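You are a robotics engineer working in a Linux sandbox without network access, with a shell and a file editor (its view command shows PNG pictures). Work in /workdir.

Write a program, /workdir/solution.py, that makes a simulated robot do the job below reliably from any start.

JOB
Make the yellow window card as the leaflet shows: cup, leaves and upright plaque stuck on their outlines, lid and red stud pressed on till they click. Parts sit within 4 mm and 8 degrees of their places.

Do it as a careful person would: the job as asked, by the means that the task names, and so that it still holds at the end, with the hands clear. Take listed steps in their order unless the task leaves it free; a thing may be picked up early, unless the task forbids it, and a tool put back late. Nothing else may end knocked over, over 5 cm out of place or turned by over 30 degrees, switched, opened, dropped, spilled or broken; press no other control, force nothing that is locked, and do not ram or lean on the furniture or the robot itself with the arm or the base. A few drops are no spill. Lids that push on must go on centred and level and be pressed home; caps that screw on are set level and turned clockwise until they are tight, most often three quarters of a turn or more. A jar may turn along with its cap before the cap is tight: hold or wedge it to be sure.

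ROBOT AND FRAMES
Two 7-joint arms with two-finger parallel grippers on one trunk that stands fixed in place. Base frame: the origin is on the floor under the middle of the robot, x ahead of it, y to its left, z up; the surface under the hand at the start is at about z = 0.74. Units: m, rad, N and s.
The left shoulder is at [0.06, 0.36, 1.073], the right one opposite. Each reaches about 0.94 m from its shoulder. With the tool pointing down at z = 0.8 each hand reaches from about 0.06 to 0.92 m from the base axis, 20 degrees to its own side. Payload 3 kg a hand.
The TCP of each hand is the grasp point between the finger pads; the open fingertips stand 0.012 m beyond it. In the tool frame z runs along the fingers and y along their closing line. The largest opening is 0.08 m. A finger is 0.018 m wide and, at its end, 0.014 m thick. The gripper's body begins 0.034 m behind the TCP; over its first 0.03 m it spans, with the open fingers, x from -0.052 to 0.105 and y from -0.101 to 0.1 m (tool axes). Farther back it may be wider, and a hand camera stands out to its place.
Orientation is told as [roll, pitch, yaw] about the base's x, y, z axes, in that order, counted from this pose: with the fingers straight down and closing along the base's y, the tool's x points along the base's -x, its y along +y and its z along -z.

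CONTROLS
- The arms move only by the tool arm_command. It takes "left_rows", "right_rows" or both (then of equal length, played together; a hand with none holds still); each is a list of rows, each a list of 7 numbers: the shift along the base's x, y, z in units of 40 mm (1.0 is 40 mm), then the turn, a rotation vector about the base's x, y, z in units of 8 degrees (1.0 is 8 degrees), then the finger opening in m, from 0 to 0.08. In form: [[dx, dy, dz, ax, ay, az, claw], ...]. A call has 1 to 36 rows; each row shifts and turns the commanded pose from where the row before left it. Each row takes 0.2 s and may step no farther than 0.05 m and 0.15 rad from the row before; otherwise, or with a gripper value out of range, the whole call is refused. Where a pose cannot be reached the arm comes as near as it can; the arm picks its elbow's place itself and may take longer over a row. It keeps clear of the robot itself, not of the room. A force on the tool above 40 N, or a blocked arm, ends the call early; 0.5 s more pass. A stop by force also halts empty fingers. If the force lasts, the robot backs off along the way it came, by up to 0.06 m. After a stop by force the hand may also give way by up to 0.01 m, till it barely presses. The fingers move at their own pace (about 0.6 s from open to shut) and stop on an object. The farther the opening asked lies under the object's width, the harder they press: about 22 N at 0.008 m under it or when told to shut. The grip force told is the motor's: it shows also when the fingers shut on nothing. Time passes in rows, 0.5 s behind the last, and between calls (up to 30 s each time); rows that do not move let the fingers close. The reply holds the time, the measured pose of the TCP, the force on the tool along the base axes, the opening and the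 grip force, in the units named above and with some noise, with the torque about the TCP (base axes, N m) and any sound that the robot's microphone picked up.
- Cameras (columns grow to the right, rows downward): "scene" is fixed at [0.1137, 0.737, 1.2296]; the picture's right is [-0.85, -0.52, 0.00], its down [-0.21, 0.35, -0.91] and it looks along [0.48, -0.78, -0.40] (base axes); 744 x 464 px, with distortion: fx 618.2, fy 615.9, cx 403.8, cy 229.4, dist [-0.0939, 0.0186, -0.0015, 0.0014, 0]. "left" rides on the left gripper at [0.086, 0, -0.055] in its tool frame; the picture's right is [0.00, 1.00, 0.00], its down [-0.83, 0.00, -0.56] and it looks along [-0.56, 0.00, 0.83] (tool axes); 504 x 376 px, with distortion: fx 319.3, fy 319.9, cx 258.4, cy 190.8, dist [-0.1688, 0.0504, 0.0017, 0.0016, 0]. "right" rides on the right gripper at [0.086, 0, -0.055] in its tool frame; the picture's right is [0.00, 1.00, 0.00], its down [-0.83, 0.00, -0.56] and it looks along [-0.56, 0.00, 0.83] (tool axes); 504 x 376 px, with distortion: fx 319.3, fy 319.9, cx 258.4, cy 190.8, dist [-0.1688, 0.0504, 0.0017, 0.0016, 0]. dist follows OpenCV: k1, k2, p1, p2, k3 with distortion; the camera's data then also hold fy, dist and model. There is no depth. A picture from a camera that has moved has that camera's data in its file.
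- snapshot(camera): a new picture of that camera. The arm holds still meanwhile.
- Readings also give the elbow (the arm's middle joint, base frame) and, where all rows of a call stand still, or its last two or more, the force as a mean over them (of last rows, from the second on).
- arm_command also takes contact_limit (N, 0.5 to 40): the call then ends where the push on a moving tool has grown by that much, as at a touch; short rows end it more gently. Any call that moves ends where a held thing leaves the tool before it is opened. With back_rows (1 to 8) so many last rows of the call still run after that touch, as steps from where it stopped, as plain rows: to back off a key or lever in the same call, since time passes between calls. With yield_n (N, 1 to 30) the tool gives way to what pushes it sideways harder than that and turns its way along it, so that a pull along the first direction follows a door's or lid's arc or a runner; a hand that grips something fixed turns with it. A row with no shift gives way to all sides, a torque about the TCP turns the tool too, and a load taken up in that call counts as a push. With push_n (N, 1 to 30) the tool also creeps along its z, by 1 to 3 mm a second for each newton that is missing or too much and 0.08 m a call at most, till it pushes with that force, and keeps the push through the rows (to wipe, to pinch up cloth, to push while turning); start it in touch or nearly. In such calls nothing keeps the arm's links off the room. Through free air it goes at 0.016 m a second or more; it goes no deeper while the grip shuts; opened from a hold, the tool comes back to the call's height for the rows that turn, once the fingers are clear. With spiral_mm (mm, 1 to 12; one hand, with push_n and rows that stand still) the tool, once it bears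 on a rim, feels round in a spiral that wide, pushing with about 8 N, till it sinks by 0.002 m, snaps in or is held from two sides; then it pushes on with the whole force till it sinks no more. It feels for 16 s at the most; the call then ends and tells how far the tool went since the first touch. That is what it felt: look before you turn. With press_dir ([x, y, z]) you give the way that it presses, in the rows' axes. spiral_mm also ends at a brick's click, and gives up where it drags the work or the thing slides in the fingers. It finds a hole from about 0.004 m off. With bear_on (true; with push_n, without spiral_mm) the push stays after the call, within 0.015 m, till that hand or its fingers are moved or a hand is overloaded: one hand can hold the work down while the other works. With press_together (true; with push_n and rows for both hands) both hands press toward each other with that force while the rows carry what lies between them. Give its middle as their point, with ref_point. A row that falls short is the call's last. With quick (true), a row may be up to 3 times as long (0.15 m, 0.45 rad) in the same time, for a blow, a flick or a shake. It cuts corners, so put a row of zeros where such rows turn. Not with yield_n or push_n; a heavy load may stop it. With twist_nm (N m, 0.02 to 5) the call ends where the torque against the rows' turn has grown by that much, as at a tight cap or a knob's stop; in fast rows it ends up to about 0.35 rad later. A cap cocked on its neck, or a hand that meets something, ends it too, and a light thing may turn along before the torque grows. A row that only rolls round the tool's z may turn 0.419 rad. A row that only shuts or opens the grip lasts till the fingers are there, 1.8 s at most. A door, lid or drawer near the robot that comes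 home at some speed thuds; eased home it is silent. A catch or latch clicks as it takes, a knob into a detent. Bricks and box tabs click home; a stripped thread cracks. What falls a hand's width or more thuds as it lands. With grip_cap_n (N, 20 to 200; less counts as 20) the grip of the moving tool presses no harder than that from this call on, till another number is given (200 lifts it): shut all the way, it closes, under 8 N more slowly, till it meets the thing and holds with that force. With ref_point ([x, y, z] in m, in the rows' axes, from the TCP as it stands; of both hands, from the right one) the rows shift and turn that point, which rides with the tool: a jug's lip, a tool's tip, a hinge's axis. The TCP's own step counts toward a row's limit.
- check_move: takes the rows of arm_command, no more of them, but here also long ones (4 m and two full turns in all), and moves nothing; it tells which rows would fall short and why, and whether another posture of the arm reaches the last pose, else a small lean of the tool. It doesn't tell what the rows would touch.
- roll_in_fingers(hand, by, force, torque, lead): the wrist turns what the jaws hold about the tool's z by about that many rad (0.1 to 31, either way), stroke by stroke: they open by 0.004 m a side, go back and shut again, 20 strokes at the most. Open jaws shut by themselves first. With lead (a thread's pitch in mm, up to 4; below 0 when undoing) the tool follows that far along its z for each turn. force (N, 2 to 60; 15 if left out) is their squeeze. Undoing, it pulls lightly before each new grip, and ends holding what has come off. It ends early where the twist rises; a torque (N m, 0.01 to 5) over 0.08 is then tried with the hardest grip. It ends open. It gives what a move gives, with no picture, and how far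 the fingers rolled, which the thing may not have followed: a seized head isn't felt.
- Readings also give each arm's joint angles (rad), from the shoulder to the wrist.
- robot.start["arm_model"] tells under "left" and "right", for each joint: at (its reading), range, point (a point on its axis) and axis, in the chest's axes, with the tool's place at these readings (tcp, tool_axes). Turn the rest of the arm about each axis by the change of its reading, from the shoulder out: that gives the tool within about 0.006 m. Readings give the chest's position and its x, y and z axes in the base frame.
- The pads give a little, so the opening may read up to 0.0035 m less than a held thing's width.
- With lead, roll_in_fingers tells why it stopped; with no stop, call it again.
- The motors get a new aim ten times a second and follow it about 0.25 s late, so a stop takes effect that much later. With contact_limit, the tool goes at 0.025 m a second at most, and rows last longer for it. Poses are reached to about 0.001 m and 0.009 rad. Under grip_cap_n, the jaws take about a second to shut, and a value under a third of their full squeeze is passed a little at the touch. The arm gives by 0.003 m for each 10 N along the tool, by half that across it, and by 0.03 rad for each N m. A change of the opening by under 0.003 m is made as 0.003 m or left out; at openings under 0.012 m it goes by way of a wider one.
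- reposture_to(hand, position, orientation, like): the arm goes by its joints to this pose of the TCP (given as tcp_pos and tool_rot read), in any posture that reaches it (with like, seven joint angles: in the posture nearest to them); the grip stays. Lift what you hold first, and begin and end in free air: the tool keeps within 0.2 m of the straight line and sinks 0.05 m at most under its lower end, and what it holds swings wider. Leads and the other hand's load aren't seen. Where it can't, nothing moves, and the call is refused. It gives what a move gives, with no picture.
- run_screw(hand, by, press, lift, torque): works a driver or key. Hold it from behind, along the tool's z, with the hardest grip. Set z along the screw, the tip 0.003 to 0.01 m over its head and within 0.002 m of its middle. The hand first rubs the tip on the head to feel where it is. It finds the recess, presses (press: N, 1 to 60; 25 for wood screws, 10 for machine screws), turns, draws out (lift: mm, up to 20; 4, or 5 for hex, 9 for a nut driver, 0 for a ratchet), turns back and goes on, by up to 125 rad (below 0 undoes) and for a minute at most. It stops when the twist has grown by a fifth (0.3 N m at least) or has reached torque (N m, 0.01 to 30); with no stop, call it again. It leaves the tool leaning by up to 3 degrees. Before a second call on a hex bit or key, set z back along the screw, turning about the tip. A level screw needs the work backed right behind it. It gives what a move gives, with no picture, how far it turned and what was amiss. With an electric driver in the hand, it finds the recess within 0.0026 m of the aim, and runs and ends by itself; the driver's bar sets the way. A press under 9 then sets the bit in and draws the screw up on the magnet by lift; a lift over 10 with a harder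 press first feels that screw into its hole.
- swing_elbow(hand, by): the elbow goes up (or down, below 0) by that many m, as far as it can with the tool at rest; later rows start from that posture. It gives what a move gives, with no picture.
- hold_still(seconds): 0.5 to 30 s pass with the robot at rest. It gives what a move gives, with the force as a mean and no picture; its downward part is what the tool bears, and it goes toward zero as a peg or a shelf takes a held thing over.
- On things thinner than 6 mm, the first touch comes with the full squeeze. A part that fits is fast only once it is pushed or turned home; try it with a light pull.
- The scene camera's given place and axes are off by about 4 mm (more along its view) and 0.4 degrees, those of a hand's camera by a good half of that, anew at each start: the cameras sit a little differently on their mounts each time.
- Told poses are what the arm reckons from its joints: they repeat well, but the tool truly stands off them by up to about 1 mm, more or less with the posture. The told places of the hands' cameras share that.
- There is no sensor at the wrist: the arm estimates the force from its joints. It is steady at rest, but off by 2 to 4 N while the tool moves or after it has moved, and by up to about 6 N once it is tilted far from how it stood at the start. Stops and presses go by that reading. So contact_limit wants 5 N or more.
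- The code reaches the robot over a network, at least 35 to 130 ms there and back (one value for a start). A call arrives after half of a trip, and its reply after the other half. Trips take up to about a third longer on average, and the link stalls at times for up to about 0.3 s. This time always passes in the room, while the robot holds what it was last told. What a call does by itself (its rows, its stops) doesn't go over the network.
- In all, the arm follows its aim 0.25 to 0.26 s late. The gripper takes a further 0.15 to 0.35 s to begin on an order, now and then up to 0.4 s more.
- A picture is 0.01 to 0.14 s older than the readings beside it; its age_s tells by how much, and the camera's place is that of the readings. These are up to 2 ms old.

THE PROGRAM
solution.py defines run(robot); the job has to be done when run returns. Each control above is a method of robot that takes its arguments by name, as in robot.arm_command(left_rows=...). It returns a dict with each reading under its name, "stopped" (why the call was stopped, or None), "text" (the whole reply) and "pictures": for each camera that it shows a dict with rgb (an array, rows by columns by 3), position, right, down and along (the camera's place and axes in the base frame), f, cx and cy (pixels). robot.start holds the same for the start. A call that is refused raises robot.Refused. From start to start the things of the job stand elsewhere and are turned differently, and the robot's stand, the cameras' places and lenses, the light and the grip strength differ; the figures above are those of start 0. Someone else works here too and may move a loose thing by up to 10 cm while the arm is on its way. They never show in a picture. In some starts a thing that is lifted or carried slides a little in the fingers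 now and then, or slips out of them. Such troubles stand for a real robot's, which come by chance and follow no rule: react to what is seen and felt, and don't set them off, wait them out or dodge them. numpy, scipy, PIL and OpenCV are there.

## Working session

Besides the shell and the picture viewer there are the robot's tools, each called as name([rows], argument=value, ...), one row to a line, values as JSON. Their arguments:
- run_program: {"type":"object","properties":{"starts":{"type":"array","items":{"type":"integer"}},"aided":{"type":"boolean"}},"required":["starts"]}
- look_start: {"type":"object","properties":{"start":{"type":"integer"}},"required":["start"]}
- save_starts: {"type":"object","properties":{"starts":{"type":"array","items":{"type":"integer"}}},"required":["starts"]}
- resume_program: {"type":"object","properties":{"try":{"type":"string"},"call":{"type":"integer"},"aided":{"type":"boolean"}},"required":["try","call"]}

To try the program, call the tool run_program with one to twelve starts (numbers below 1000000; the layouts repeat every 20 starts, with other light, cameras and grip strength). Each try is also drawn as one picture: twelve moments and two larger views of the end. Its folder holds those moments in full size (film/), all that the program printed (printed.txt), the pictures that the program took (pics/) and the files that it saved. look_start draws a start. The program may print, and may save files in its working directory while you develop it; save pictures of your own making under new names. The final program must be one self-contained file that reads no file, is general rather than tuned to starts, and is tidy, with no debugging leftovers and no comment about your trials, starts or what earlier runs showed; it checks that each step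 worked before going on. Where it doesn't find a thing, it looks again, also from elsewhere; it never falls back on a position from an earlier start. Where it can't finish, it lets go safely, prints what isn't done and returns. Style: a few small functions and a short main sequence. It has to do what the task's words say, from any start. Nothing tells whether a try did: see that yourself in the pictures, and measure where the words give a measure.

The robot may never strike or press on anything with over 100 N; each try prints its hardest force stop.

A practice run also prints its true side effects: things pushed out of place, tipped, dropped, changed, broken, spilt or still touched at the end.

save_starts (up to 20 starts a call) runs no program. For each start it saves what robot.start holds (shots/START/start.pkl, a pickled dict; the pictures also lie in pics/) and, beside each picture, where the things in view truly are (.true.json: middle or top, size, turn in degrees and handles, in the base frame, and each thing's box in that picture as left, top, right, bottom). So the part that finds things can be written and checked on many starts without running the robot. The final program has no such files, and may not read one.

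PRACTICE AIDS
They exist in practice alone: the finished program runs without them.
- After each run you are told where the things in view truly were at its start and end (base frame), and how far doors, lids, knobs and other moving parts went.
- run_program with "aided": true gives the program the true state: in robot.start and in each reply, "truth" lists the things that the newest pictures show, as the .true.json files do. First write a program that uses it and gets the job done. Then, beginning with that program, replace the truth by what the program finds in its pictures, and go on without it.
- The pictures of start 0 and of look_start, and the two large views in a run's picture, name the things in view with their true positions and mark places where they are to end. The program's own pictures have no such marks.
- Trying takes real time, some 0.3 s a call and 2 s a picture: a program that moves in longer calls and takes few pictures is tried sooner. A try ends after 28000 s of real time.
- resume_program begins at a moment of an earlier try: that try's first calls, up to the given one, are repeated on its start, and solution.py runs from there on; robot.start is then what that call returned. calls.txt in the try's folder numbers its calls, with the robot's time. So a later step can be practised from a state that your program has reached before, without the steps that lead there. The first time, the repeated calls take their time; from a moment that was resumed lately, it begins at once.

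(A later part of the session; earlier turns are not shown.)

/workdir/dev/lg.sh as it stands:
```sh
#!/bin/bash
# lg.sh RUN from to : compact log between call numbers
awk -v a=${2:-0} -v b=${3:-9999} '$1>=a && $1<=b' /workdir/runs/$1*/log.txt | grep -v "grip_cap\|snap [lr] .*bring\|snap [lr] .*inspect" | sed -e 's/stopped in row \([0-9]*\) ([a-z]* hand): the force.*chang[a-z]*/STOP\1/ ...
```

run_program(starts=[360,361,364,367], aided=true)

```text
start 360: the program ran to its end; ended at 483 s after 317 calls; force stops 0; side effects: none; picture: runs/067_start360/film.png
truly, at the start (base frame, m): yellow window card middle [0.62, -0.085, 0.754], turned -90.0 degrees; shaker cup middle [0.584, 0.134, 0.758], turned -61.0 degrees; gold shaker bead middle [0.506, -0.082, 0.754], turned -30.0 degrees; gold shaker bead middle [0.529, 0.123, 0.754], turned -92.0 degrees; gold shaker bead middle [0.472, 0.286, 0.754], turned 14.0 degrees; stick-on leaf middle [0.68, -0.235, 0.761], turned -90.0 degrees; stick-on leaf middle [0.68, -0.305, 0.761], turned -90.0 degrees; stick-on plaque middle [0.6, -0.27, 0.761], turned -90.0 degrees; shaker lid middle [0.67, 0.319, 0.755], turned 59.0 degrees; red press stud middle [0.453, -0.159, 0.755], turned 50.0 degrees; yellow window card cover middle [0.611, 0.014, 0.76], turned to 11.0 degrees (shut 180.0, open 0.0); pink project board middle [0.59, -0.035, 0.749], turned -90.0 degrees
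truly, at the end (base frame, m): yellow window card middle [0.622, -0.032, 0.754], turned -90.0 degrees; shaker cup middle [0.651, -0.031, 0.76], turned -61.0 degrees; gold shaker bead middle [0.661, -0.034, 0.759], turned -30.0 degrees; gold shaker bead middle [0.65, -0.021, 0.759], turned -92.0 degrees; gold shaker bead middle [0.643, -0.037, 0.759], turned 26.0 degrees; stick-on leaf middle [0.589, -0.045, 0.756], turned 125.0 degrees; stick-on leaf middle [0.596, -0.016, 0.756], turned -124.0 degrees; stick-on plaque middle [0.56, -0.031, 0.756], turned -90.0 degrees; shaker lid middle [0.651, -0.031, 0.765], turned 59.0 degrees; red press stud middle [0.602, -0.069, 0.758], turned 140.0 degrees
truly, parts that move: yellow window card cover turns from 180 (shut) to 0 (open) degrees: 11 at the start, 11 to 180.1 on the way, 179.7 at the end
The card is made.

start 361: the program ran to its end; ended at 587 s after 368 calls; force stops 0; side effects: none; picture: runs/067_start361/film.png
truly, at the start (base frame, m): yellow window card middle [0.586, -0.028, 0.754], turned 21.0 degrees; shaker cup middle [0.475, 0.121, 0.758], turned 178.0 degrees; gold shaker bead middle [0.57, 0.112, 0.754], turned -95.0 degrees; gold shaker bead middle [0.747, -0.053, 0.754], turned 136.0 degrees; gold shaker bead middle [0.698, 0.089, 0.754], turned -53.0 degrees; stick-on leaf middle [0.68, -0.235, 0.761], turned -90.0 degrees; stick-on leaf middle [0.68, -0.305, 0.761], turned -90.0 degrees; stick-on plaque middle [0.6, -0.27, 0.761], turned -90.0 degrees; shaker lid middle [0.755, 0.253, 0.753], turned -171.0 degrees; red press stud middle [0.745, -0.275, 0.755], turned -51.0 degrees; yellow window card cover middle [0.496, -0.071, 0.76], turned to 11.0 degrees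 (shut 180.0, open 0.0); pink project board middle [0.59, -0.035, 0.749], turned -90.0 degrees; window card leaflet middle [0.876, -0.094, 0.873], turned -91.0 degrees
truly, at the end (base frame, m): yellow window card middle [0.628, -0.035, 0.754], turned -90.0 degrees; shaker cup middle [0.658, -0.035, 0.759], turned 68.0 degrees; gold shaker bead middle [0.66, -0.024, 0.759], turned 152.0 degrees; gold shaker bead middle [0.669, -0.039, 0.759], turned 26.0 degrees; gold shaker bead middle [0.652, -0.04, 0.759], turned -161.0 degrees; stick-on leaf middle [0.602, -0.017, 0.756], turned -125.0 degrees; stick-on leaf middle [0.596, -0.047, 0.756], turned 125.0 degrees; stick-on plaque middle [0.567, -0.034, 0.756], turned -90.0 degrees; shaker lid middle [0.658, -0.034, 0.766], turned 78.0 degrees; red press stud middle [0.608, -0.071, 0.758], turned 40.0 degrees
truly, parts that move: yellow window card cover turns from 180 (shut) to 0 (open) degrees: 11 at the start, 11 to 180.1 on the way, 179.7 at the end
The card is made.

start 364: the program ran to its end; ended at 461 s after 300 calls; force stops 0; side effects: none; picture: runs/067_start364/film.png
truly, at the start (base frame, m): yellow window card middle [0.627, -0.004, 0.754], turned -179.0 degrees; shaker cup middle [0.796, 0.257, 0.758], turned -56.0 degrees; gold shaker bead middle [0.504, 0.15, 0.754], turned -20.0 degrees; gold shaker bead middle [0.531, -0.086, 0.754], turned -65.0 degrees; gold shaker bead middle [0.524, 0.014, 0.754], turned 69.0 degrees; stick-on leaf middle [0.73, -0.235, 0.761], turned -90.0 degrees; stick-on leaf middle [0.73, -0.305, 0.761], turned -90.0 degrees; stick-on plaque middle [0.65, -0.27, 0.761], turned -90.0 degrees; shaker lid middle [0.724, 0.356,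 0.755], turned 121.0 degrees; red press stud middle [0.707, -0.387, 0.755], turned -74.0 degrees; pink project board middle [0.64, -0.035, 0.749], turned -90.0 degrees
truly, at the end (base frame, m): yellow window card middle [0.628, -0.033, 0.754], turned -90.0 degrees; shaker cup middle [0.658, -0.034, 0.759], turned 35.0 degrees; gold shaker bead middle [0.657, -0.026, 0.759], turned 72.0 degrees; gold shaker bead middle [0.669, -0.037, 0.759], turned 30.0 degrees; gold shaker bead middle [0.648, -0.04, 0.759], turned 159.0 degrees; stick-on leaf middle [0.595, -0.046, 0.756], turned 125.0 degrees; stick-on leaf middle [0.602, -0.017, 0.756], turned -125.0 degrees; stick-on plaque middle [0.566, -0.033, 0.756], turned -89.0 degrees; shaker lid middle [0.658, -0.034, 0.766], turned -147.0 degrees; red press stud middle [0.608, -0.07, 0.758], turned 16.0 degrees
truly, parts that move: yellow window card cover turns from 180 (shut) to 0 (open) degrees: 11 at the start, 11 to 180.1 on the way, 179.7 at the end
The card is made.

start 367: the program ran to its end; ended at 469 s after 311 calls; force stops 0; side effects: none; picture: runs/067_start367/film.png
truly, at the start (base frame, m): yellow window card middle [0.546, 0.185, 0.755], turned -171.0 degrees; shaker cup middle [0.495, 0.318, 0.758], turned 45.0 degrees; gold shaker bead middle [0.419, 0.092, 0.754], turned -84.0 degrees; gold shaker bead middle [0.539, 0.442, 0.754], turned 131.0 degrees; gold shaker bead middle [0.671, 0.315, 0.754], turned 45.0 degrees; stick-on leaf middle [0.63, -0.135, 0.761], turned -90.0 degrees; stick-on leaf middle [0.63, -0.205, 0.761], turned -90.0 degrees; stick-on plaque middle [0.55, -0.17, 0.761], turned -90.0 degrees; shaker lid middle [0.64, 0.411, 0.755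], turned 122.0 degrees; red press stud middle [0.713, -0.256, 0.745], turned -75.0 degrees; yellow window card cover middle [0.642, 0.209, 0.762], turned to 11.0 degrees (shut 180.0, open 0.0); window card leaflet middle [0.875, -0.013, 0.873], turned -94.0 degrees; pink project board middle [0.54, 0.065, 0.749], turned -90.0 degrees
truly, at the end (base frame, m): yellow window card middle [0.585, -0.032, 0.754], turned -90.0 degrees; shaker cup middle [0.614, -0.033, 0.759], turned 125.0 degrees; gold shaker bead middle [0.625, -0.039, 0.759], turned -1.0 degrees; gold shaker bead middle [0.614, -0.025, 0.759], turned -151.0 degrees; gold shaker bead middle [0.607, -0.04, 0.759], turned 85.0 degrees; stick-on leaf middle [0.552, -0.045, 0.756], turned 125.0 degrees; stick-on leaf middle [0.558, -0.017, 0.756], turned -125.0 degrees; stick-on plaque middle [0.524, -0.032, 0.756], turned -90.0 degrees; shaker lid middle [0.615, -0.033, 0.766], turned -158.0 degrees; red press stud middle [0.564, -0.069, 0.758], turned 15.0 degrees; pink project board middle [0.54, 0.065, 0.749], turned -90.0 degrees; yellow window card cover middle [0.576, -0.032, 0.753], turned to 179.7 degrees (shut 180.0, open 0.0)
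truly, parts that move: yellow window card cover turns from 180 (shut) to 0 (open) degrees: 11 at the start, 10.4 to 180.1 on the way, 179.7 at the end
The card is made.
```

run_program(starts=[372,373,374,375,376,377,378,379,382,383,385,386], aided=true)

```text
start 372: the program ran to its end; ended at 475 s after 311 calls; force stops 0; side effects: none; picture: runs/068_start372/film.png
truly, at the start (base frame, m): yellow window card middle [0.67, -0.135, 0.754], turned -90.0 degrees; shaker cup middle [0.616, 0.076, 0.758], turned -79.0 degrees; gold shaker bead middle [0.684, 0.087, 0.756], turned -132.0 degrees; gold shaker bead middle [0.533, 0.176, 0.754], turned -29.0 degrees; gold shaker bead middle [0.768, -0.094, 0.754], turned 36.0 degrees; stick-on leaf middle [0.73, -0.285, 0.761], turned -90.0 degrees; stick-on leaf middle [0.73, -0.355, 0.761], turned -90.0 degrees; stick-on plaque middle [0.65, -0.32, 0.761], turned -90.0 degrees; shaker lid middle [0.771, 0.075, 0.755], turned -43.0 degrees; red press stud middle [0.568, -0.082, 0.755], turned -99.0 degrees; yellow window card cover middle [0.661, -0.036, 0.76], turned to 11.0 degrees (shut 180.0, open 0.0); pink project board middle [0.64, -0.085, 0.749], turned -90.0 degrees
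truly, at the end (base frame, m): yellow window card middle [0.631, -0.037, 0.754], turned -91.0 degrees; shaker cup middle [0.66, -0.037, 0.759], turned -79.0 degrees; gold shaker bead middle [0.656, -0.028, 0.759], turned -125.0 degrees; gold shaker bead middle [0.673, -0.038, 0.759], turned -46.0 degrees; gold shaker bead middle [0.653, -0.045, 0.759], turned 37.0 degrees; stick-on leaf middle [0.598, -0.049, 0.756], turned 125.0 degrees; stick-on leaf middle [0.605, -0.02, 0.756], turned -125.0 degrees; stick-on plaque middle [0.569, -0.036, 0.756], turned -91.0 degrees; shaker lid middle [0.66, -0.037, 0.765], turned -35.0 degrees; red press stud middle [0.611, -0.074, 0.758], turned -11.0 degrees
truly, parts that move: yellow window card cover turns from 180 (shut) to 0 (open) degrees: 11 at the start, 11 to 180.1 on the way, 179.7 at the end
The card is made.

start 373: the program ran to its end; ended at 484 s after 327 calls; force stops 0; side effects: none; picture: runs/068_start373/film.png
truly, at the start (base frame, m): yellow window card middle [0.668, 0.103, 0.754], turned 100.0 degrees; shaker cup middle [0.649, 0.382, 0.758], turned 176.0 degrees; gold shaker bead middle [0.535, 0.147, 0.754], turned -14.0 degrees; gold shaker bead middle [0.751, 0.232, 0.754], turned -85.0 degrees; gold shaker bead middle [0.508, 0.274, 0.754], turned 2.0 degrees; stick-on leaf middle [0.73, -0.185, 0.761], turned -90.0 degrees; stick-on leaf middle [0.73, -0.255, 0.761], turned -90.0 degrees; stick-on plaque middle [0.65, -0.22, 0.761], turned -90.0 degrees; shaker lid middle [0.548, 0.339, 0.755], turned -167.0 degrees; red press stud middle [0.629, -0.098, 0.755], turned -156.0 degrees; yellow window card cover middle [0.694, 0.007, 0.76], turned to 11.0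 degrees (shut 180.0, open 0.0); pink project board middle [0.64, 0.015, 0.749], turned -90.0 degrees
truly, at the end (base frame, m): yellow window card middle [0.625, -0.035, 0.754], turned -89.0 degrees; shaker cup middle [0.654, -0.034, 0.759], turned -13.0 degrees; gold shaker bead middle [0.666, -0.031, 0.759], turned 157.0 degrees; gold shaker bead middle [0.65, -0.027, 0.759], turned 143.0 degrees; gold shaker bead middle [0.653, -0.046, 0.759], turned 171.0 degrees; stick-on leaf middle [0.599, -0.018, 0.756], turned -124.0 degrees; stick-on leaf middle [0.592, -0.049, 0.756], turned 126.0 degrees; stick-on plaque middle [0.563, -0.035, 0.756], turned -90.0 degrees; shaker lid middle [0.654, -0.034, 0.766], turned 4.0 degrees; red press stud middle [0.605, -0.073, 0.758], turned -66.0 degrees
truly, parts that move: yellow window card cover turns from 180 (shut) to 0 (open) degrees: 11 at the start, 10.9 to 180.1 on the way, 179.7 at the end
The card is made.

start 374: the program ran to its end; ended at 325 s after 198 calls; force stops 0; side effects: none; picture: runs/068_start374/film.png
truly, at the start (base frame, m): yellow window card middle [0.663, -0.042, 0.754], turned -21.0 degrees; shaker cup middle [0.677, 0.384, 0.758], turned 174.0 degrees; gold shaker bead middle [0.66, 0.256, 0.754], turned 8.0 degrees; gold shaker bead middle [0.532, 0.364, 0.754], turned -153.0 degrees; gold shaker bead middle [0.515, 0.275, 0.754], turned -112.0 degrees; stick-on leaf middle [0.68, -0.185, 0.761], turned -90.0 degrees; stick-on leaf middle [0.68, -0.255, 0.761], turned -90.0 degrees; stick-on plaque middle [0.6, -0.22, 0.761], turned -90.0 degrees; shaker lid middle [0.723, 0.278, 0.755], turned -88.0 degrees; red press stud middle [0.709, -0.19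, 0.755], turned 101.0 degrees; yellow window card cover middle [0.567, -0.014, 0.76], turned to 11.0 degrees (shut 180.0, open 0.0); pink project board middle [0.59, 0.015, 0.749], turned -90.0 degrees; window card leaflet middle [0.922, -0.097, 0.873], turned -86.0 degrees
truly, at the end (base frame, m): yellow window card middle [0.626, -0.043, 0.754], turned -82.0 degrees; shaker cup middle [0.655, -0.039, 0.759], turned 111.0 degrees; gold shaker bead middle [0.653, -0.026, 0.759], turned -55.0 degrees; gold shaker bead middle [0.666, -0.042, 0.759], turned 145.0 degrees; gold shaker bead middle [0.645, -0.044, 0.759], turned -174.0 degrees; stick-on leaf middle [0.68, -0.185, 0.761], turned -90.0 degrees; stick-on leaf middle [0.68, -0.255, 0.761], turned -90.0 degrees; stick-on plaque middle [0.6, -0.22, 0.761], turned -90.0 degrees; shaker lid middle [0.655, -0.039, 0.765], turned -150.0 degrees; red press stud middle [0.709, -0.19, 0.755], turned 101.0 degrees
truly, parts that move: yellow window card cover turns from 180 (shut) to 0 (open) degrees: 11 at the start, 11 to 180.1 on the way, 108.4 at the end
Not done: fold, stud, first leaf, second leaf, plaque (the right hand cannot get where it has to go).

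start 375: the program ran to its end; ended at 450 s after 290 calls; force stops 0; side effects: none; picture: runs/068_start375/film.png
truly, at the start (base frame, m): yellow window card middle [0.713, 0.079, 0.754], turned 38.0 degrees; shaker cup middle [0.756, 0.252, 0.76], turned -105.0 degrees; gold shaker bead middle [0.845, 0.223, 0.754], turned 159.0 degrees; gold shaker bead middle [0.726, 0.371, 0.754], turned 9.0 degrees; gold shaker bead middle [0.871, 0.026, 0.744], turned -65.0 degrees; stick-on leaf middle [0.78, -0.185, 0.761], turned -90.0 degrees; stick-on leaf middle [0.78, -0.255, 0.761], turned -90.0 degrees; stick-on plaque middle [0.7, -0.22, 0.761], turned -90.0 degrees; shaker lid middle [0.585, 0.16, 0.755], turned 180.0 degrees; red press stud middle [0.603, -0.243, 0.755], turned -40.0 degrees; yellow window card cover middle [0.641, 0.011, 0.76], turned to 11.0 degrees (shut 180.0, open 0.0); pink project board middle [0.69, 0.015, 0.749], turned -90.0 degrees
truly, at the end (base frame, m): yellow window card middle [0.623, -0.035, 0.754], turned -89.0 degrees; shaker cup middle [0.653, -0.036, 0.759], turned 126.0 degrees; gold shaker bead middle [0.652, -0.024, 0.759], turned 31.0 degrees; gold shaker bead middle [0.645, -0.043, 0.759], turned -119.0 degrees; gold shaker bead middle [0.664, -0.039, 0.759], turned 25.0 degrees; stick-on leaf middle [0.59, -0.048, 0.756], turned 126.0 degrees; stick-on leaf middle [0.596, -0.018, 0.756], turned -124.0 degrees; stick-on plaque middle [0.561, -0.035, 0.756], turned -89.0 degrees; shaker lid middle [0.653, -0.036, 0.766], turned 51.0 degrees; red press stud middle [0.603, -0.073, 0.758], turned 52.0 degrees
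truly, parts that move: yellow window card cover turns from 180 (shut) to 0 (open) degrees: 11 at the start, 10.9 to 180.1 on the way, 179.7 at the end
The card is made.

start 376: the program ran to its end; ended at 488 s after 313 calls; force stops 0; side effects: none; picture: runs/068_start376/film.png
truly, at the start (base frame, m): yellow window card middle [0.58, 0.003, 0.754], turned 120.0 degrees; shaker cup middle [0.767, 0.386, 0.758], turned -80.0 degrees; gold shaker bead middle [0.763, 0.241, 0.754], turned 94.0 degrees; gold shaker bead middle [0.706, 0.386, 0.754], turned -45.0 degrees; gold shaker bead middle [0.643, 0.14, 0.754], turned -94.0 degrees; stick-on leaf middle [0.73, -0.185, 0.761], turned -90.0 degrees; stick-on leaf middle [0.73, -0.255, 0.761], turned -90.0 degrees; stick-on plaque middle [0.65, -0.22, 0.761], turned -90.0 degrees; shaker lid middle [0.665, 0.298, 0.755], turned -174.0 degrees; red press stud middle [0.495, -0.247, 0.755], turned -148.0 degrees; yellow window card cover middle [0.637, -0.079, 0.76], turned to 11.0 degrees (shut 180.0, open 0.0); pink project board middle [0.64, 0.015, 0.749], turned -90.0 degrees; window card leaflet middle [0.92, -0.032, 0.873], turned -89.0 degrees
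truly, at the end (base frame, m): yellow window card middle [0.629, -0.034, 0.754], turned -90.0 degrees; shaker cup middle [0.659, -0.033, 0.76], turned 73.0 degrees; gold shaker bead middle [0.671, -0.035, 0.759], turned -91.0 degrees; gold shaker bead middle [0.659, -0.022, 0.759], turned 106.0 degrees; gold shaker bead middle [0.652, -0.039, 0.759], turned 57.0 degrees; stick-on leaf middle [0.603, -0.016, 0.756], turned -125.0 degrees; stick-on leaf middle [0.596, -0.047, 0.756], turned 125.0 degrees; stick-on plaque middle [0.567, -0.034, 0.756], turned -90.0 degrees; shaker lid middle [0.659, -0.032, 0.766], turned -24.0 degrees; red press stud middle [0.609, -0.071, 0.758], turned 56.0 degrees
truly, parts that move: yellow window card cover turns from 180 (shut) to 0 (open) degrees: 11 at the start, 11 to 180.1 on the way, 179.7 at the end
The card is made.

start 377: the program ran to its end; ended at 461 s after 294 calls; force stops 0; side effects: none; picture: runs/068_start377/film.png
truly, at the start (base frame, m): yellow window card middle [0.493, 0.051, 0.754], turned 114.0 degrees; shaker cup middle [0.732, 0.421, 0.758], turned -67.0 degrees; gold shaker bead middle [0.589, 0.402, 0.754], turned 174.0 degrees; gold shaker bead middle [0.549, 0.192, 0.754], turned -114.0 degrees; gold shaker bead middle [0.471, 0.205, 0.754], turned -34.0 degrees; stick-on leaf middle [0.68, -0.135, 0.761], turned -90.0 degrees; stick-on leaf middle [0.68, -0.205, 0.761], turned -90.0 degrees; stick-on plaque middle [0.6, -0.17, 0.761], turned -90.0 degrees; shaker lid middle [0.699, 0.056, 0.755], turned -111.0 degrees; red press stud middle [0.49, -0.22, 0.755], turned 93.0 degrees; pink project board middle [0.59, 0.065, 0.749], turned -90.0 degrees; yellow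 window card cover middle [0.542, -0.036, 0.76], turned to 11.0 degrees (shut 180.0, open 0.0); window card leaflet middle [0.922, 0.053, 0.873], turned -97.0 degrees
truly, at the end (base frame, m): yellow window card middle [0.625, -0.029, 0.754], turned -89.0 degrees; shaker cup middle [0.655, -0.028, 0.76], turned 94.0 degrees; gold shaker bead middle [0.653, -0.016, 0.759], turned -25.0 degrees; gold shaker bead middle [0.647, -0.035, 0.759], turned 46.0 degrees; gold shaker bead middle [0.667, -0.032, 0.759], turned 128.0 degrees; stick-on leaf middle [0.592, -0.041, 0.756], turned 126.0 degrees; stick-on leaf middle [0.598, -0.012, 0.756], turned -124.0 degrees; stick-on plaque middle [0.563, -0.029, 0.756], turned -90.0 degrees; shaker lid middle [0.655, -0.028, 0.765], turned 49.0 degrees; red press stud middle [0.605, -0.066, 0.758], turned -175.0 degrees
truly, parts that move: yellow window card cover turns from 180 (shut) to 0 (open) degrees: 11 at the start, 10.9 to 180.1 on the way, 179.7 at the end
The card is made.

start 378: the program ran to its end; ended at 481 s after 317 calls; force stops 0; side effects: none; picture: runs/068_start378/film.png
truly, at the start (base frame, m): yellow window card middle [0.651, 0.028, 0.754], turned 178.0 degrees; shaker cup middle [0.506, 0.077, 0.758], turned -155.0 degrees; gold shaker bead middle [0.517, 0.24, 0.754], turned -57.0 degrees; gold shaker bead middle [0.621, 0.456, 0.754], turned -148.0 degrees; gold shaker bead middle [0.516, -0.019, 0.754], turned -51.0 degrees; stick-on leaf middle [0.73, -0.135, 0.761], turned -90.0 degrees; stick-on leaf middle [0.73, -0.205, 0.761], turned -90.0 degrees; stick-on plaque middle [0.65, -0.17, 0.761], turned -90.0 degrees; shaker lid middle [0.779, 0.237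, 0.755], turned -174.0 degrees; red press stud middle [0.592, -0.094, 0.755], turned -26.0 degrees; pink project board middle [0.64, 0.065, 0.749], turned -90.0 degrees; yellow window card cover middle [0.75, 0.033, 0.76], turned to 11.0 degrees (shut 180.0, open 0.0)
truly, at the end (base frame, m): yellow window card middle [0.626, -0.029, 0.754], turned -90.0 degrees; shaker cup middle [0.657, -0.029, 0.759], turned -66.0 degrees; gold shaker bead middle [0.657, -0.018, 0.759], turned 36.0 degrees; gold shaker bead middle [0.65, -0.034, 0.759], turned -60.0 degrees; gold shaker bead middle [0.669, -0.032, 0.759], turned 39.0 degrees; stick-on leaf middle [0.593, -0.042, 0.756], turned 126.0 degrees; stick-on leaf middle [0.6, -0.011, 0.756], turned -124.0 degrees; stick-on plaque middle [0.564, -0.03, 0.756], turned -89.0 degrees; shaker lid middle [0.658, -0.029, 0.766], turned -84.0 degrees; red press stud middle [0.606, -0.067, 0.758], turned 70.0 degrees
truly, parts that move: yellow window card cover turns from 180 (shut) to 0 (open) degrees: 11 at the start, 11 to 180.1 on the way, 179.7 at the end
The card is made.

start 379: the program ran to its end; ended at 474 s after 306 calls; force stops 0; side effects: none; picture: runs/068_start379/film.png
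truly, at the start (base frame, m): yellow window card middle [0.709, 0.054, 0.754], turned -72.0 degrees; shaker cup middle [0.654, 0.369, 0.758], turned 76.0 degrees; gold shaker bead middle [0.839, 0.092, 0.754], turned -62.0 degrees; gold shaker bead middle [0.552, 0.022, 0.754], turned 147.0 degrees; gold shaker bead middle [0.534, 0.133, 0.754], turned -95.0 degrees; stick-on leaf middle [0.78, -0.135, 0.761], turned -90.0 degrees; stick-on leaf middle [0.78, -0.205, 0.761], turned -90.0 degrees; stick-on plaque middle [0.7, -0.17, 0.761], turned -90.0 degrees; shaker lid middle [0.797, 0.42, 0.755], turned 36.0 degrees; red press stud middle [0.591, -0.19, 0.755], turned -8.0 degrees; yellow window card cover middle [0.671, 0.146, 0.76], turned to 11.0 degrees (shut 180.0, open 0.0); pink project board middle [0.69, 0.065, 0.749], turned -90.0 degrees
truly, at the end (base frame, m): yellow window card middle [0.626, -0.031, 0.754], turned -91.0 degrees; shaker cup middle [0.657, -0.033, 0.76], turned 55.0 degrees; gold shaker bead middle [0.653, -0.023, 0.759], turned -74.0 degrees; gold shaker bead middle [0.667, -0.035, 0.759], turned 127.0 degrees; gold shaker bead middle [0.65, -0.041, 0.759], turned -115.0 degrees; stick-on leaf middle [0.593, -0.043, 0.756], turned 125.0 degrees; stick-on leaf middle [0.6, -0.014, 0.756], turned -125.0 degrees; stick-on plaque middle [0.564, -0.029, 0.756], turned -91.0 degrees; shaker lid middle [0.657, -0.033, 0.766], turned 16.0 degrees; red press stud middle [0.606, -0.067, 0.758], turned 75.0 degrees
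truly, parts that move: yellow window card cover turns from 180 (shut) to 0 (open) degrees: 11 at the start, 11 to 180.1 on the way, 179.7 at the end
The card is made.

start 382: the program ran to its end; ended at 329 s after 202 calls; force stops 0; side effects: none; picture: runs/068_start382/film.png
truly, at the start (base frame, m): yellow window card middle [0.683, 0.053, 0.754], turned 125.0 degrees; shaker cup middle [0.696, 0.394, 0.758], turned -10.0 degrees; gold shaker bead middle [0.862, 0.366, 0.754], turned 59.0 degrees; gold shaker bead middle [0.767, 0.312, 0.754], turned -109.0 degrees; gold shaker bead middle [0.755, 0.19, 0.754], turned -44.0 degrees; stick-on leaf middle [0.83, -0.135, 0.761], turned -90.0 degrees; stick-on leaf middle [0.83, -0.205, 0.761], turned -90.0 degrees; stick-on plaque middle [0.75, -0.17, 0.761], turned -90.0 degrees; shaker lid middle [0.593, 0.242, 0.755], turned -97.0 degrees; red press stud middle [0.675, -0.213, 0.755], turned -146.0 degrees; yellow window card cover middle [0.747, -0.023, 0.76], turned to 11.0 degrees (shut 180.0, open 0.0); pink project board middle [0.74, 0.065, 0.749], turned -90.0 degrees
truly, at the end (base frame, m): yellow window card middle [0.673, -0.038, 0.754], turned -82.0 degrees; shaker cup middle [0.702, -0.034, 0.759], turned 117.0 degrees; gold shaker bead middle [0.701, -0.022, 0.759], turned -154.0 degrees; gold shaker bead middle [0.714, -0.038, 0.759], turned 39.0 degrees; gold shaker bead middle [0.694, -0.043, 0.759], turned 114.0 degrees; stick-on leaf middle [0.83, -0.135, 0.761], turned -90.0 degrees; stick-on leaf middle [0.83, -0.205, 0.761], turned -90.0 degrees; stick-on plaque middle [0.75, -0.17, 0.761], turned -90.0 degrees; shaker lid middle [0.702, -0.034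, 0.765], turned 60.0 degrees; red press stud middle [0.675, -0.213, 0.755], turned -146.0 degrees
truly, parts that move: yellow window card cover turns from 180 (shut) to 0 (open) degrees: 11 at the start, 11 to 180.1 on the way, 110.4 at the end
Not done: fold, stud, first leaf, second leaf, plaque (the right hand cannot get where it has to go).

start 383: the program ran to its end; ended at 514 s after 339 calls; force stops 0; side effects: none; picture: runs/068_start383/film.png
truly, at the start (base frame, m): yellow window card middle [0.59, 0.058, 0.754], turned -8.0 degrees; shaker cup middle [0.537, 0.296, 0.758], turned -99.0 degrees; gold shaker bead middle [0.518, 0.381, 0.754], turned 140.0 degrees; gold shaker bead middle [0.561, 0.421, 0.754], turned -76.0 degrees; gold shaker bead middle [0.763, 0.331, 0.744], turned -125.0 degrees; stick-on leaf middle [0.68, -0.135, 0.761], turned -90.0 degrees; stick-on leaf middle [0.68, -0.205, 0.761], turned -90.0 degrees; stick-on plaque middle [0.6, -0.17, 0.761], turned -90.0 degrees; shaker lid middle [0.7, 0.364, 0.755], turned 28.0 degrees; red press stud middle [0.722, -0.001, 0.755], turned 100.0 degrees; pink project board middle [0.59, 0.065, 0.749], turned -90.0 degrees; yellow window card cover middle [0.491, 0.063, 0.76], turned to 11.0 degrees (shut 180.0, open 0.0); window card leaflet middle [0.928, -0.016, 0.873], turned -108.0 degrees
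truly, at the end (base frame, m): yellow window card middle [0.629, -0.032, 0.754], turned -90.0 degrees; shaker cup middle [0.659, -0.032, 0.759], turned -179.0 degrees; gold shaker bead middle [0.654, -0.023, 0.759], turned 59.0 degrees; gold shaker bead middle [0.67, -0.033, 0.759], turned -156.0 degrees; gold shaker bead middle [0.652, -0.041, 0.759], turned 155.0 degrees; stick-on leaf middle [0.603, -0.015, 0.756], turned -125.0 degrees; stick-on leaf middle [0.597, -0.045, 0.756], turned -55.0 degrees; stick-on plaque middle [0.568, -0.031, 0.756], turned -90.0 degrees; shaker lid middle [0.659, -0.032, 0.766], turned -51.0 degrees; red press stud middle [0.609, -0.069, 0.758], turned -167.0 degrees
truly, parts that move: yellow window card cover turns from 180 (shut) to 0 (open) degrees: 11 at the start, 10.9 to 180.1 on the way, 179.7 at the end
The card is made.

start 385: the program ran to its end; ended at 524 s after 337 calls; force stops 0; side effects: none; picture: runs/068_start385/film.png
truly, at the start (base frame, m): yellow window card middle [0.713, 0.065, 0.754], turned -107.0 degrees; shaker cup middle [0.559, 0.142, 0.758], turned 95.0 degrees; gold shaker bead middle [0.676, 0.322, 0.754], turned -46.0 degrees; gold shaker bead middle [0.604, 0.231, 0.754], turned -7.0 degrees; gold shaker bead middle [0.727, 0.431, 0.754], turned 29.0 degrees; stick-on leaf middle [0.78, -0.135, 0.761], turned -90.0 degrees; stick-on leaf middle [0.78, -0.205, 0.761], turned -90.0 degrees; stick-on plaque middle [0.7, -0.17, 0.761], turned -90.0 degrees; shaker lid middle [0.755, 0.281, 0.757], turned -90.0 degrees; red press stud middle [0.785, -0.287, 0.755], turned 100.0 degrees; yellow window card cover middle [0.734, 0.163, 0.76], turned to 11.0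 degrees (shut 180.0, open 0.0); pink project board middle [0.69, 0.065, 0.749], turned -90.0 degrees
truly, at the end (base frame, m): yellow window card middle [0.714, 0.076, 0.754], turned -104.0 degrees; shaker cup middle [0.743, 0.068, 0.76], turned 101.0 degrees; gold shaker bead middle [0.731, 0.061, 0.762], turned -55.0 degrees; gold shaker bead middle [0.744, 0.074, 0.762], turned -19.0 degrees; gold shaker bead middle [0.752, 0.059, 0.759], turned 35.0 degrees; stick-on leaf middle [0.78, -0.135, 0.761], turned -90.0 degrees; stick-on leaf middle [0.78, -0.205, 0.761], turned -90.0 degrees; stick-on plaque middle [0.7, -0.17, 0.761], turned -90.0 degrees; shaker lid middle [0.743, 0.068, 0.768], turned -78.0 degrees; red press stud middle [0.785, -0.287, 0.755], turned 100.0 degrees
truly, parts that move: yellow window card cover turns from 180 (shut) to 0 (open) degrees: 11 at the start, 11 to 11.4 on the way, 11.4 at the end
Not done: lid, fold, stud, first leaf, second leaf, plaque (the lid does not click).

start 386: the program ran to its end; ended at 399 s after 250 calls; force stops 0; side effects: none; picture: runs/068_start386/film.png
truly, at the start (base frame, m): yellow window card middle [0.72, -0.135, 0.754], turned -90.0 degrees; shaker cup middle [0.57, 0.109, 0.758], turned 20.0 degrees; gold shaker bead middle [0.636, 0.131, 0.754], turned -84.0 degrees; gold shaker bead middle [0.588, -0.069, 0.754], turned -112.0 degrees; gold shaker bead middle [0.617, -0.102, 0.754], turned 75.0 degrees; stick-on leaf middle [0.78, -0.285, 0.761], turned -90.0 degrees; stick-on leaf middle [0.78, -0.355, 0.761], turned -90.0 degrees; stick-on plaque middle [0.7, -0.32, 0.761], turned -90.0 degrees; shaker lid middle [0.798, 0.078, 0.756], turned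 171.0 degrees; red press stud middle [0.749, -0.211, 0.755], turned -138.0 degrees; yellow window card cover middle [0.711, -0.036, 0.76], turned to 11.0 degrees (shut 180.0, open 0.0); pink project board middle [0.69, -0.085, 0.749], turned -90.0 degrees
truly, at the end (base frame, m): yellow window card middle [0.625, -0.048, 0.754], turned -85.0 degrees; shaker cup middle [0.655, -0.046, 0.76], turned 24.0 degrees; gold shaker bead middle [0.654, -0.037, 0.759], turned -68.0 degrees; gold shaker bead middle [0.645, -0.053, 0.759], turned -106.0 degrees; gold shaker bead middle [0.665, -0.049, 0.759], turned 74.0 degrees; stick-on leaf middle [0.78, -0.285, 0.761], turned -90.0 degrees; stick-on leaf middle [0.78, -0.355, 0.761], turned -90.0 degrees; stick-on plaque middle [0.7, -0.32, 0.761], turned -90.0 degrees; shaker lid middle [0.655, -0.046, 0.766], turned 146.0 degrees; red press stud middle [0.593, 0.062, 0.758], turned -163.0 degrees
truly, parts that move: yellow window card cover turns from 180 (shut) to 0 (open) degrees: 11 at the start, 11 to 180.1 on the way, 110.4 at the end
Not done: stud, first leaf, second leaf, plaque (the stud cannot be picked up).
```

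```bash
cd /workdir; for s in 374 382; do dev/lg.sh 068_start$s 180 260 420 | tail -14; echo; done;  dev/lg.sh 068_start386 170 260 220 | tail -50
```

```text
182 STOPTEXT stopped in row 2 (right hand): the arm was blocked (forearm on something outside); the commanded pose is now the measured one [0.5106, -0.1492, 0.8347] [-0.834, 0.707, 1.08, 2.403, -0.735, 0.471, -0.771] [0.2721, -0.4851, 1.288]
182     r {} z 0.8347 w 0.0801 F [-2.0, -0.5, -1.6] stopped in row 2 (right hand): the arm was blocked (forearm  
184 repost right [-0.445, 0.337, 0.805, 2.454, 0.148, 0.396, -1.386] [0.228, -0.3741, 1.352] None
185 STOPTEXT stopped in row 1 (right hand): the arm was blocked (forearm on something outside); the commanded pose is now the measured one [0.51, -0.148, 0.8557] [-0.908, 0.703, 1.173, 2.41, -0.742, 0.525, -0.756] [0.2611, -0.494, 1.2929]
185     r {} z 0.8557 w 0.0801 F [-0.1, -0.5, -0.6] stopped in row 1 (right hand): the arm was blocked (forearm  
186 STOPTEXT stopped in row 2 (right hand): the arm was blocked; the commanded pose is now the measured one [0.5098, -0.1483, 0.8574] [-0.913, 0.7, 1.178, 2.412, -0.738, 0.527, -0.756] [0.2598, -0.4929, 1.294]
186     r {} z 0.8574 w 0.0801 F [0.4, -1.4, -0.4] stopped in row 2 (right hand): the arm was blocked; the comm 
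187 repost right [-0.182, 0.265, 0.572, 2.449, 0.353, 0.421, -1.529] [0.2149, -0.343, 1.36] None
188 STOPTEXT stopped in row 1 (right hand): the arm was blocked (forearm on something outside); the commanded pose is now the measured one [0.5091, -0.1436, 0.8597] [-0.89, 0.672, 1.175, 2.414, -0.717, 0.52, -0.768] [0.2591, -0.4851, 1.3001]
188     r {} z 0.8597 w 0.0801 F [-0.8, -1.1, -1.9] stopped in row 1 (right hand): the arm was blocked (forearm  
190 repost right [-0.525, 0.276, 0.908, 2.459, 0.133, 0.443, -1.36] [0.209, -0.3711, 1.3631] None
190 MISSED [599.2 -66.7 828.9][89.3 12.2 0] at [508.9 -142.7 879.6][91.2 16.1 1.4] strain 0 [-0.953, 0.654, 1.255, 2.421, -0.677, 0.559, -0.785] t: 305.6 left_tcp_pos: [0.5565, 0088, 0.7679] left_tool_rot: [007, -0.347, -1.58] left_wrist_force: [1.7, -0.9, 2.5] left_wrist_torque: [0.07, 0.1, -0.22] left_width: 0 left_gripper_force: 25.7 left_joint angles: [-1.827, -0.874, 2.398, 1.925, 1.408, 0.789, -1.936] left_elbo
194 repost left [-0.635, -0.803, 0.702, 2.838, 0.562, 1.047, -0.408] [0559, 0.2079, 1.338] None
197 repost right [-0.344, -0.684, 0.401, 2.857, 0.307, 0.951, -0.211] [0621, -0.2821, 1.3659] None

180     r {'push_n': 15, 'bear_on': True} z 0.7659 w 0.0795 F [-2.9, -2.2, 14.1]  
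186 STOPTEXT stopped in row 2 (right hand): the arm was blocked; the commanded pose is now the measured one [0.562, -0.1457, 0.8353] [-0.698, 0.724, 0.984, 2.243, -0.593, 0.525, -0.908] [0.291, -0.4642, 1.28]
186     r {} z 0.8353 w 0.0799 F [-0.8, -0.8, -1.1] stopped in row 2 (right hand): the arm was blocked; the comm 
188 repost right [-0.3, 0.419, 0.642, 2.278, 0.112, 0.482, -1.388] [0.2551, -0.369, 1.335] None
189 STOPTEXT stopped in row 1 (right hand): the arm was blocked; the commanded pose is now the measured one [0.5616, -0.1462, 0.8557] [-0.831, 0.812, 1.131, 2.232, -0.761, 0.635, -0.787] [0.2861, -0.4971, 1.265]
189     r {} z 0.8557 w 0.0799 F [-0.3, -1.4, -1.9] stopped in row 1 (right hand): the arm was blocked; the comm 
191 repost right [-0.143, 0.326, 0.497, 2.276, 0.271, 0.539, -1.485] [0.234, -0.3449, 1.3489] None
192 STOPTEXT stopped in row 1 (right hand): the arm was blocked; the commanded pose is now the measured one [0.544, -0.1311, 0.8793] [-0.918, 0.878, 1.271, 2.265, -0.89, 0.728, -0.679] [0.28, -0.518, 1.2559]
192     r {} z 0.8793 w 0.0799 F [-0.7, 0.4, -2.1] stopped in row 1 (right hand): the arm was blocked; the comm 
194 repost right [-0.401, 0.295, 0.789, 2.327, 0.133, 0.543, -1.365] [0.2191, -0.3639, 1.3584] None
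194 MISSED [649.4 -61.8 829.4][90.2 12.1 -0.3] at [544.0 -130.9 899.5][92.1 16.2 1.5] strain 0 [-0.953, 0.86, 1.326, 2.269, -0.852, 0.761, -0.693] t: 309.3 left_tcp_pos: [0.6057, 0046, 0.7679] left_tool_rot: [0.005, -0.349, -1.571] left_wrist_force: [0.1, -0.1, 1.7] left_wrist_torque: [-0.14, 04, 01] left_width: 0 left_gripper_force: 28.5 left_joint angles: [-1.925, -0.951, 2.4, 1.782, 1.372, 0.836, -1.899] left_elbo
198 repost left [-0.635, -0.805, 0.702, 2.84, 0.567, 1.042, -0.415] [056, 0.208, 1.3379] None
201 repost right [-0.532, -0.749, 0.597, 2.847, 0.473, 1.004, -0.344] [0589, -0.2359, 1.3511] None

171   snap l fold_cover/find_card
171 find_card [620.3 -33.4 751.4][-89.2 -0.2 0.2] Terr[-0.7 -0.4 1.4] yaw-89.0
173     l c6 z 0.7701 w 0 F [1.2, -1.0, -0.8]  
175     r c5 z 0.7684 w 0.08 F [0.1, 1.6, 1.4] STOP11 
176     r {'push_n': 15, 'bear_on': True} z 0.7669 w 0.0792 F [-3.8, 1.1, 14.4]  
183   snap r shut_card/is_shut
183 track_card True 0.7 [622.8 -36.6 752.4][-88.8 -0.1 0.2] Terr[-0.2 -0.6 2.4] yaw-88.0
183 is_shut True
183 === step stud
185   snap r press_stud/pick
187   snap r pick/grasp
189     r c8 z 0.7656 w 0.0316 F [0.8, 2.7, -0.4]  
191 grasp True right stud [749.8 -211.0 750.1][0 0 0] grip [ 0. 12.  0.] 
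192 STOPTEXT stopped in row 12 (right hand): the held thing left the tool; the commanded pose is now the measured one [0.6391, -0.1908, 0.8083] [0.236, 0.546, 0.045, 2.086, 0.374, 0.401, -1.271] [0.2869, -0.3021, 1.3]
192     r {} z 0.8083 w 0 F [0.9, 2.5, -2.0] stopped in row 12 (right hand): the held thing left the tool 
194 repost right [0.241, 0.501, 0.037, 2.098, 0.36, 0.436, -1.253] [0.2768, -0.3039, 1.3109] None
196 check_hold False None [1.0, 0.82, 0.4] [-3.7 0 -15.2][0 -12.0 0] 
198 track_card True 0.73 [622.5 -36.4 752.4][-88.7 -0.1 0.2] Terr[-0.5 -0.4 2.4] yaw-88.0
198 inspect stud 0 
200   snap r locate/survey
202   snap r locate/survey
202 survey {'cup': 1, 'lid': 1, 'bead': 1, 'stud': 1, 'leaf': 2, 'plaque': 1} card [624.0 -35.4 750.7][-88.7 -0.3 0.2]
204   snap r press_stud/pick
206   snap r pick/grasp
208     r c8 z 0.7658 w 0.0324 F [0.8, -0.1, -0.4]  
210 grasp True right stud [659.6 -187.3 750.1][0 0 0] grip [ 0. 12.  0.] 
212 check_hold True stud [0.57, 0.12, 0.2] [-3.5 0.9 -15.4][0 -13.3 -0.1] Terr[-0.1 1.2 0.2] yaw22.0 tilt1
212 track_card True 0.56 [622.6 -36.8 752.3][-88.8 -0.2 0.2] Terr[-0.4 -0.9 2.3] yaw-89.0
214 check_hold True stud [0.65, 0.62, 0.23] [-3.3 0.9 -15.9][0 -13.8 0] Terr[-0.4 1.1 -0.3] yaw22.0 tilt2
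214 track_card True 0.56 [622.7 -37.7 752.6][-88.9 0 0.2] Terr[-0.3 -1.7 2.6] yaw-89.0
216     r c6 z 0.7734 w 0.0156 F [0.4, 1.0, -0.3] STOP9 
217     r c25 z 0.7683 w 0.0156 F [0.6, 1.0, 0.7] STOP10 
223 track_card True 0.68 [623.0 -40.8 753.4][-88.9 0.3 0.1] Terr[0 -1.8 3.4] yaw-89.0
223 inspect stud 0.97 [-1.6 -0.5 0][0 0 0]Terr[-0.8 -0.6 1.5] yaw15.0
225   snap r ready_stud/pick
227   snap r pick/grasp
229     r c8 z 0.7787 w 0.0316 F [1.0, 1.6, 0.8] STOP4 
230 grasp False right stud [603.2 -72.8 750.0][0 0 0] grip [90. 24.  0.] 
232   snap r ready_stud/pick
234   snap r pick/grasp
236     r c8 z 0.7685 w 0.0316 F [-0.1, 0.8, 0.9] STOP6 
242 grasp False right stud [604.7 -70.9 750.1][0 0 0] grip [100.  24.  -0.] 
246 repost left [0.244, -0.658, -0.232, 2.866, -0.178, 0.923, 0.171] [062, 0.41, 1.3719] None
249 repost right [0.01, -0.644, 0.023, 2.869, 0.016, 0.913, 0.021] [0639, -0.3589, 1.375] None
```

```bash
cd /workdir; dev/lg.sh 068_start385 30 135 240
```

```text
31     l c6 z 0.7668 w 0.0473 F [0.1, 0.6, 0.6] STOP10 
37 track_card True 0.65 [712.9 64.9 751.7][-106.9 0.5 0.1] Terr[-1.1 -0.1 1.7] yaw-107.0
37 inspect cup 1.0 [0 -0.2 -0.2][0 0 -0.2]Terr[-0.6 -0.6 0.8] yaw98.0
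40     l c6 z 0.7799 w 0.0363 F [0.8, -1.4, 1.0] STOP9  
41     l {'push_n': 10} z 0.7796 w 0.0363 F [-2.2, -0.1, 10.2]  
44 track_card True 0.68 [713.0 65.0 751.7][-106.9 0.6 -0.1] Terr[-1.0 0.1 1.7] yaw-107.0
44 inspect cup 1.0 [0 -0.3 -0.2][0 0 -0.2]Terr[-0.6 -0.5 0.8] yaw98.0
44 === step beads
46   snap l fill_cup/pick
48   snap l pick/grasp
50     l c8 z 0.7663 w 0.0323 F [0, 0.4, 0.1]  
52 grasp True left bead [604.1 230.9 750.0][0 0 0] grip [ 0. -0.  0.] 
54 check_hold True bead [0.55, 0.62, 0.33] [0.3 -0.1 -16.2][0 0.5 0] Terr[1.1 0.4 0] yaw-5.0 tilt1
54 track_card True 0.6 [713.2 65.2 751.8][-106.9 0.6 -0.1] Terr[-0.8 0.2 1.8] yaw-107.0
56 check_hold True bead [0.55, 0.65, 0.3] [0.3 0 -16.5][0 0.3 0] Terr[0.5 0.1 -0.4] yaw-4.0 tilt1
56 track_card True 0.47 [713.2 65.2 751.7][-106.9 0.7 -0.3] Terr[-0.7 0.2 1.7] yaw-107.0
58     l c6 z 0.7799 w 0.0141 F [-1.0, 0.4, -0.3] STOP10 
65 track_card True 0.66 [712.9 65.2 752.0][-106.9 0.7 -0.2] Terr[-1.1 0.2 2.0] yaw-107.0
65 inspect bead 0.5 [-4.0 -1.0 0][0 0 0]Terr[1.7 0.8 -2.3] yaw-21.0 tilt90
67   snap l fill_cup/pick
69   snap l pick/grasp
71     l c8 z 0.7652 w 0.0322 F [0.5, -0.9, -0.5]  
73 grasp True left bead [676.0 321.9 750.0][0 0 0] grip [ 0. -0.  0.] 
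75 check_hold True bead [0.6, 0.68, 0.17] [0.8 0.1 -16.2][0 -0.2 0] Terr[1.6 0.2 -0.9] yaw-42.0
75 track_card True 0.66 [713.0 64.9 751.8][-106.8 0.6 -0.3] Terr[-1.0 0 1.8] yaw-107.0
77 check_hold True bead [0.65, 0.7, 0.23] [1.1 0 -16.5][0 0 0.1] Terr[1.8 0.1 -1.2] yaw-43.0 tilt1
77 track_card True 0.46 [713.0 65.0 751.8][-106.8 0.6 -0.3] Terr[-0.9 0 1.8] yaw-107.0
79     l c6 z 0.7826 w 0.0141 F [-0.2, 0.3, 0.4] STOP9  
86 track_card True 0.73 [712.8 65.2 751.8][-106.8 0.6 -0.3] Terr[-1.1 0.2 1.8] yaw-107.0
86 inspect bead 0.55 [6.0 -4.0 0][0 0 0]Terr[1.9 1.1 -2.4] yaw-56.0 tilt90 [-7.0 1.0 0][0 0 0]Terr[2.4 1.1 -1.6] yaw-22.0 tilt90
88   snap l fill_cup/pick
90   snap l pick/grasp
92     l c8 z 0.7654 w 0.0322 F [1.3, -0.9, 0.6]  
94 grasp True left bead [727.0 430.8 750.0][0 0 0] grip [ 0. -0.  0.] 
96 check_hold True bead [0.57, 0.65, 0.2] [0.2 -0.1 -16.5][0 -0.1 0] Terr[0.8 -0.2 -0.6] yaw33.0 tilt1
96 track_card True 0.54 [713.0 65.3 751.9][-106.9 0.7 -0.2] Terr[-0.9 0.3 1.9] yaw-107.0
98 check_hold True bead [0.55, 0.68, 0.28] [0.2 -0.4 -17.0][0 -0.7 0.1] Terr[0.7 0.1 -0.6] yaw33.0
98 track_card True 0.43 [712.8 65.1 752.0][-106.9 0.6 -0.3] Terr[-1.1 0.2 2.0] yaw-107.0
100     l c6 z 0.7827 w 0.0146 F [0.3, 1.1, 1.6] STOP8  
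107 track_card True 0.6 [713.3 64.9 752.0][-106.8 0.7 -0.3] Terr[-0.6 -0.1 2.0] yaw-107.0
107 inspect bead 0.55 [4.0 11.0 0][0 0 0]Terr[0.3 0.4 1.7] yaw33.0 [5.0 -6.0 0][0 0 0]Terr[1.7 1.4 -1.2] yaw-56.0 tilt90 [-8.0 -1.0 0][0 0 0]Terr[1.3 1.4 -1.4] yaw-21.0 tilt90
107 === step lid
109   snap l close_cup/pick
111   snap l pick/grasp
113     l c8 z 0.7671 w 0.0715 F [-0.6, 0.3, 1.6]  
115 grasp True left lid [754.6 280.9 752.3][0 -0.2 0.2] grip [ 0. -0.  0.] 
117 check_hold True lid [0.78, 0.78, 0.57] [-0.6 0 -14.7][0 -0.1 0] Terr[-0.8 0.5 0.9] yaw-86.0 tilt1
117 track_card True 0.57 [712.8 65.2 751.9][-106.9 0.7 -0.4] Terr[-1.2 0.3 1.9] yaw-107.0
119 check_hold True lid [1.0, 1.0, 0.05] [-0.4 -0.1 -14.0][0 0.4 0] Terr[0.2 0.1 1.7] yaw-87.0 tilt1
119 track_card True 0.34 [713.0 65.2 752.0][-106.9 0.7 -0.3] Terr[-0.9 0.3 2.0] yaw-107.0
121     l c6 z 0.7781 w 0.0549 F [-0.1, 1.0, -0.6] STOP8  
127 track_card True 0.67 [712.8 65.8 752.1][-106.9 0.7 -0.3] Terr[-0.2 -0.2 2.1] yaw-107.0
127 inspect lid 0.97 [-0.5 1.2 0][0 -0.1 -0.1]Terr[0.6 0.4 0.3] yaw-87.0 tilt3
130     l c6 z 0.7842 w 0 F [0.5, 1.0, 0.5] STOP11 
131     l {'push_n': 25} z 0.7834 w 0 F [-8.0, 7.1, 24.9]  
134   snap l locate/survey
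```

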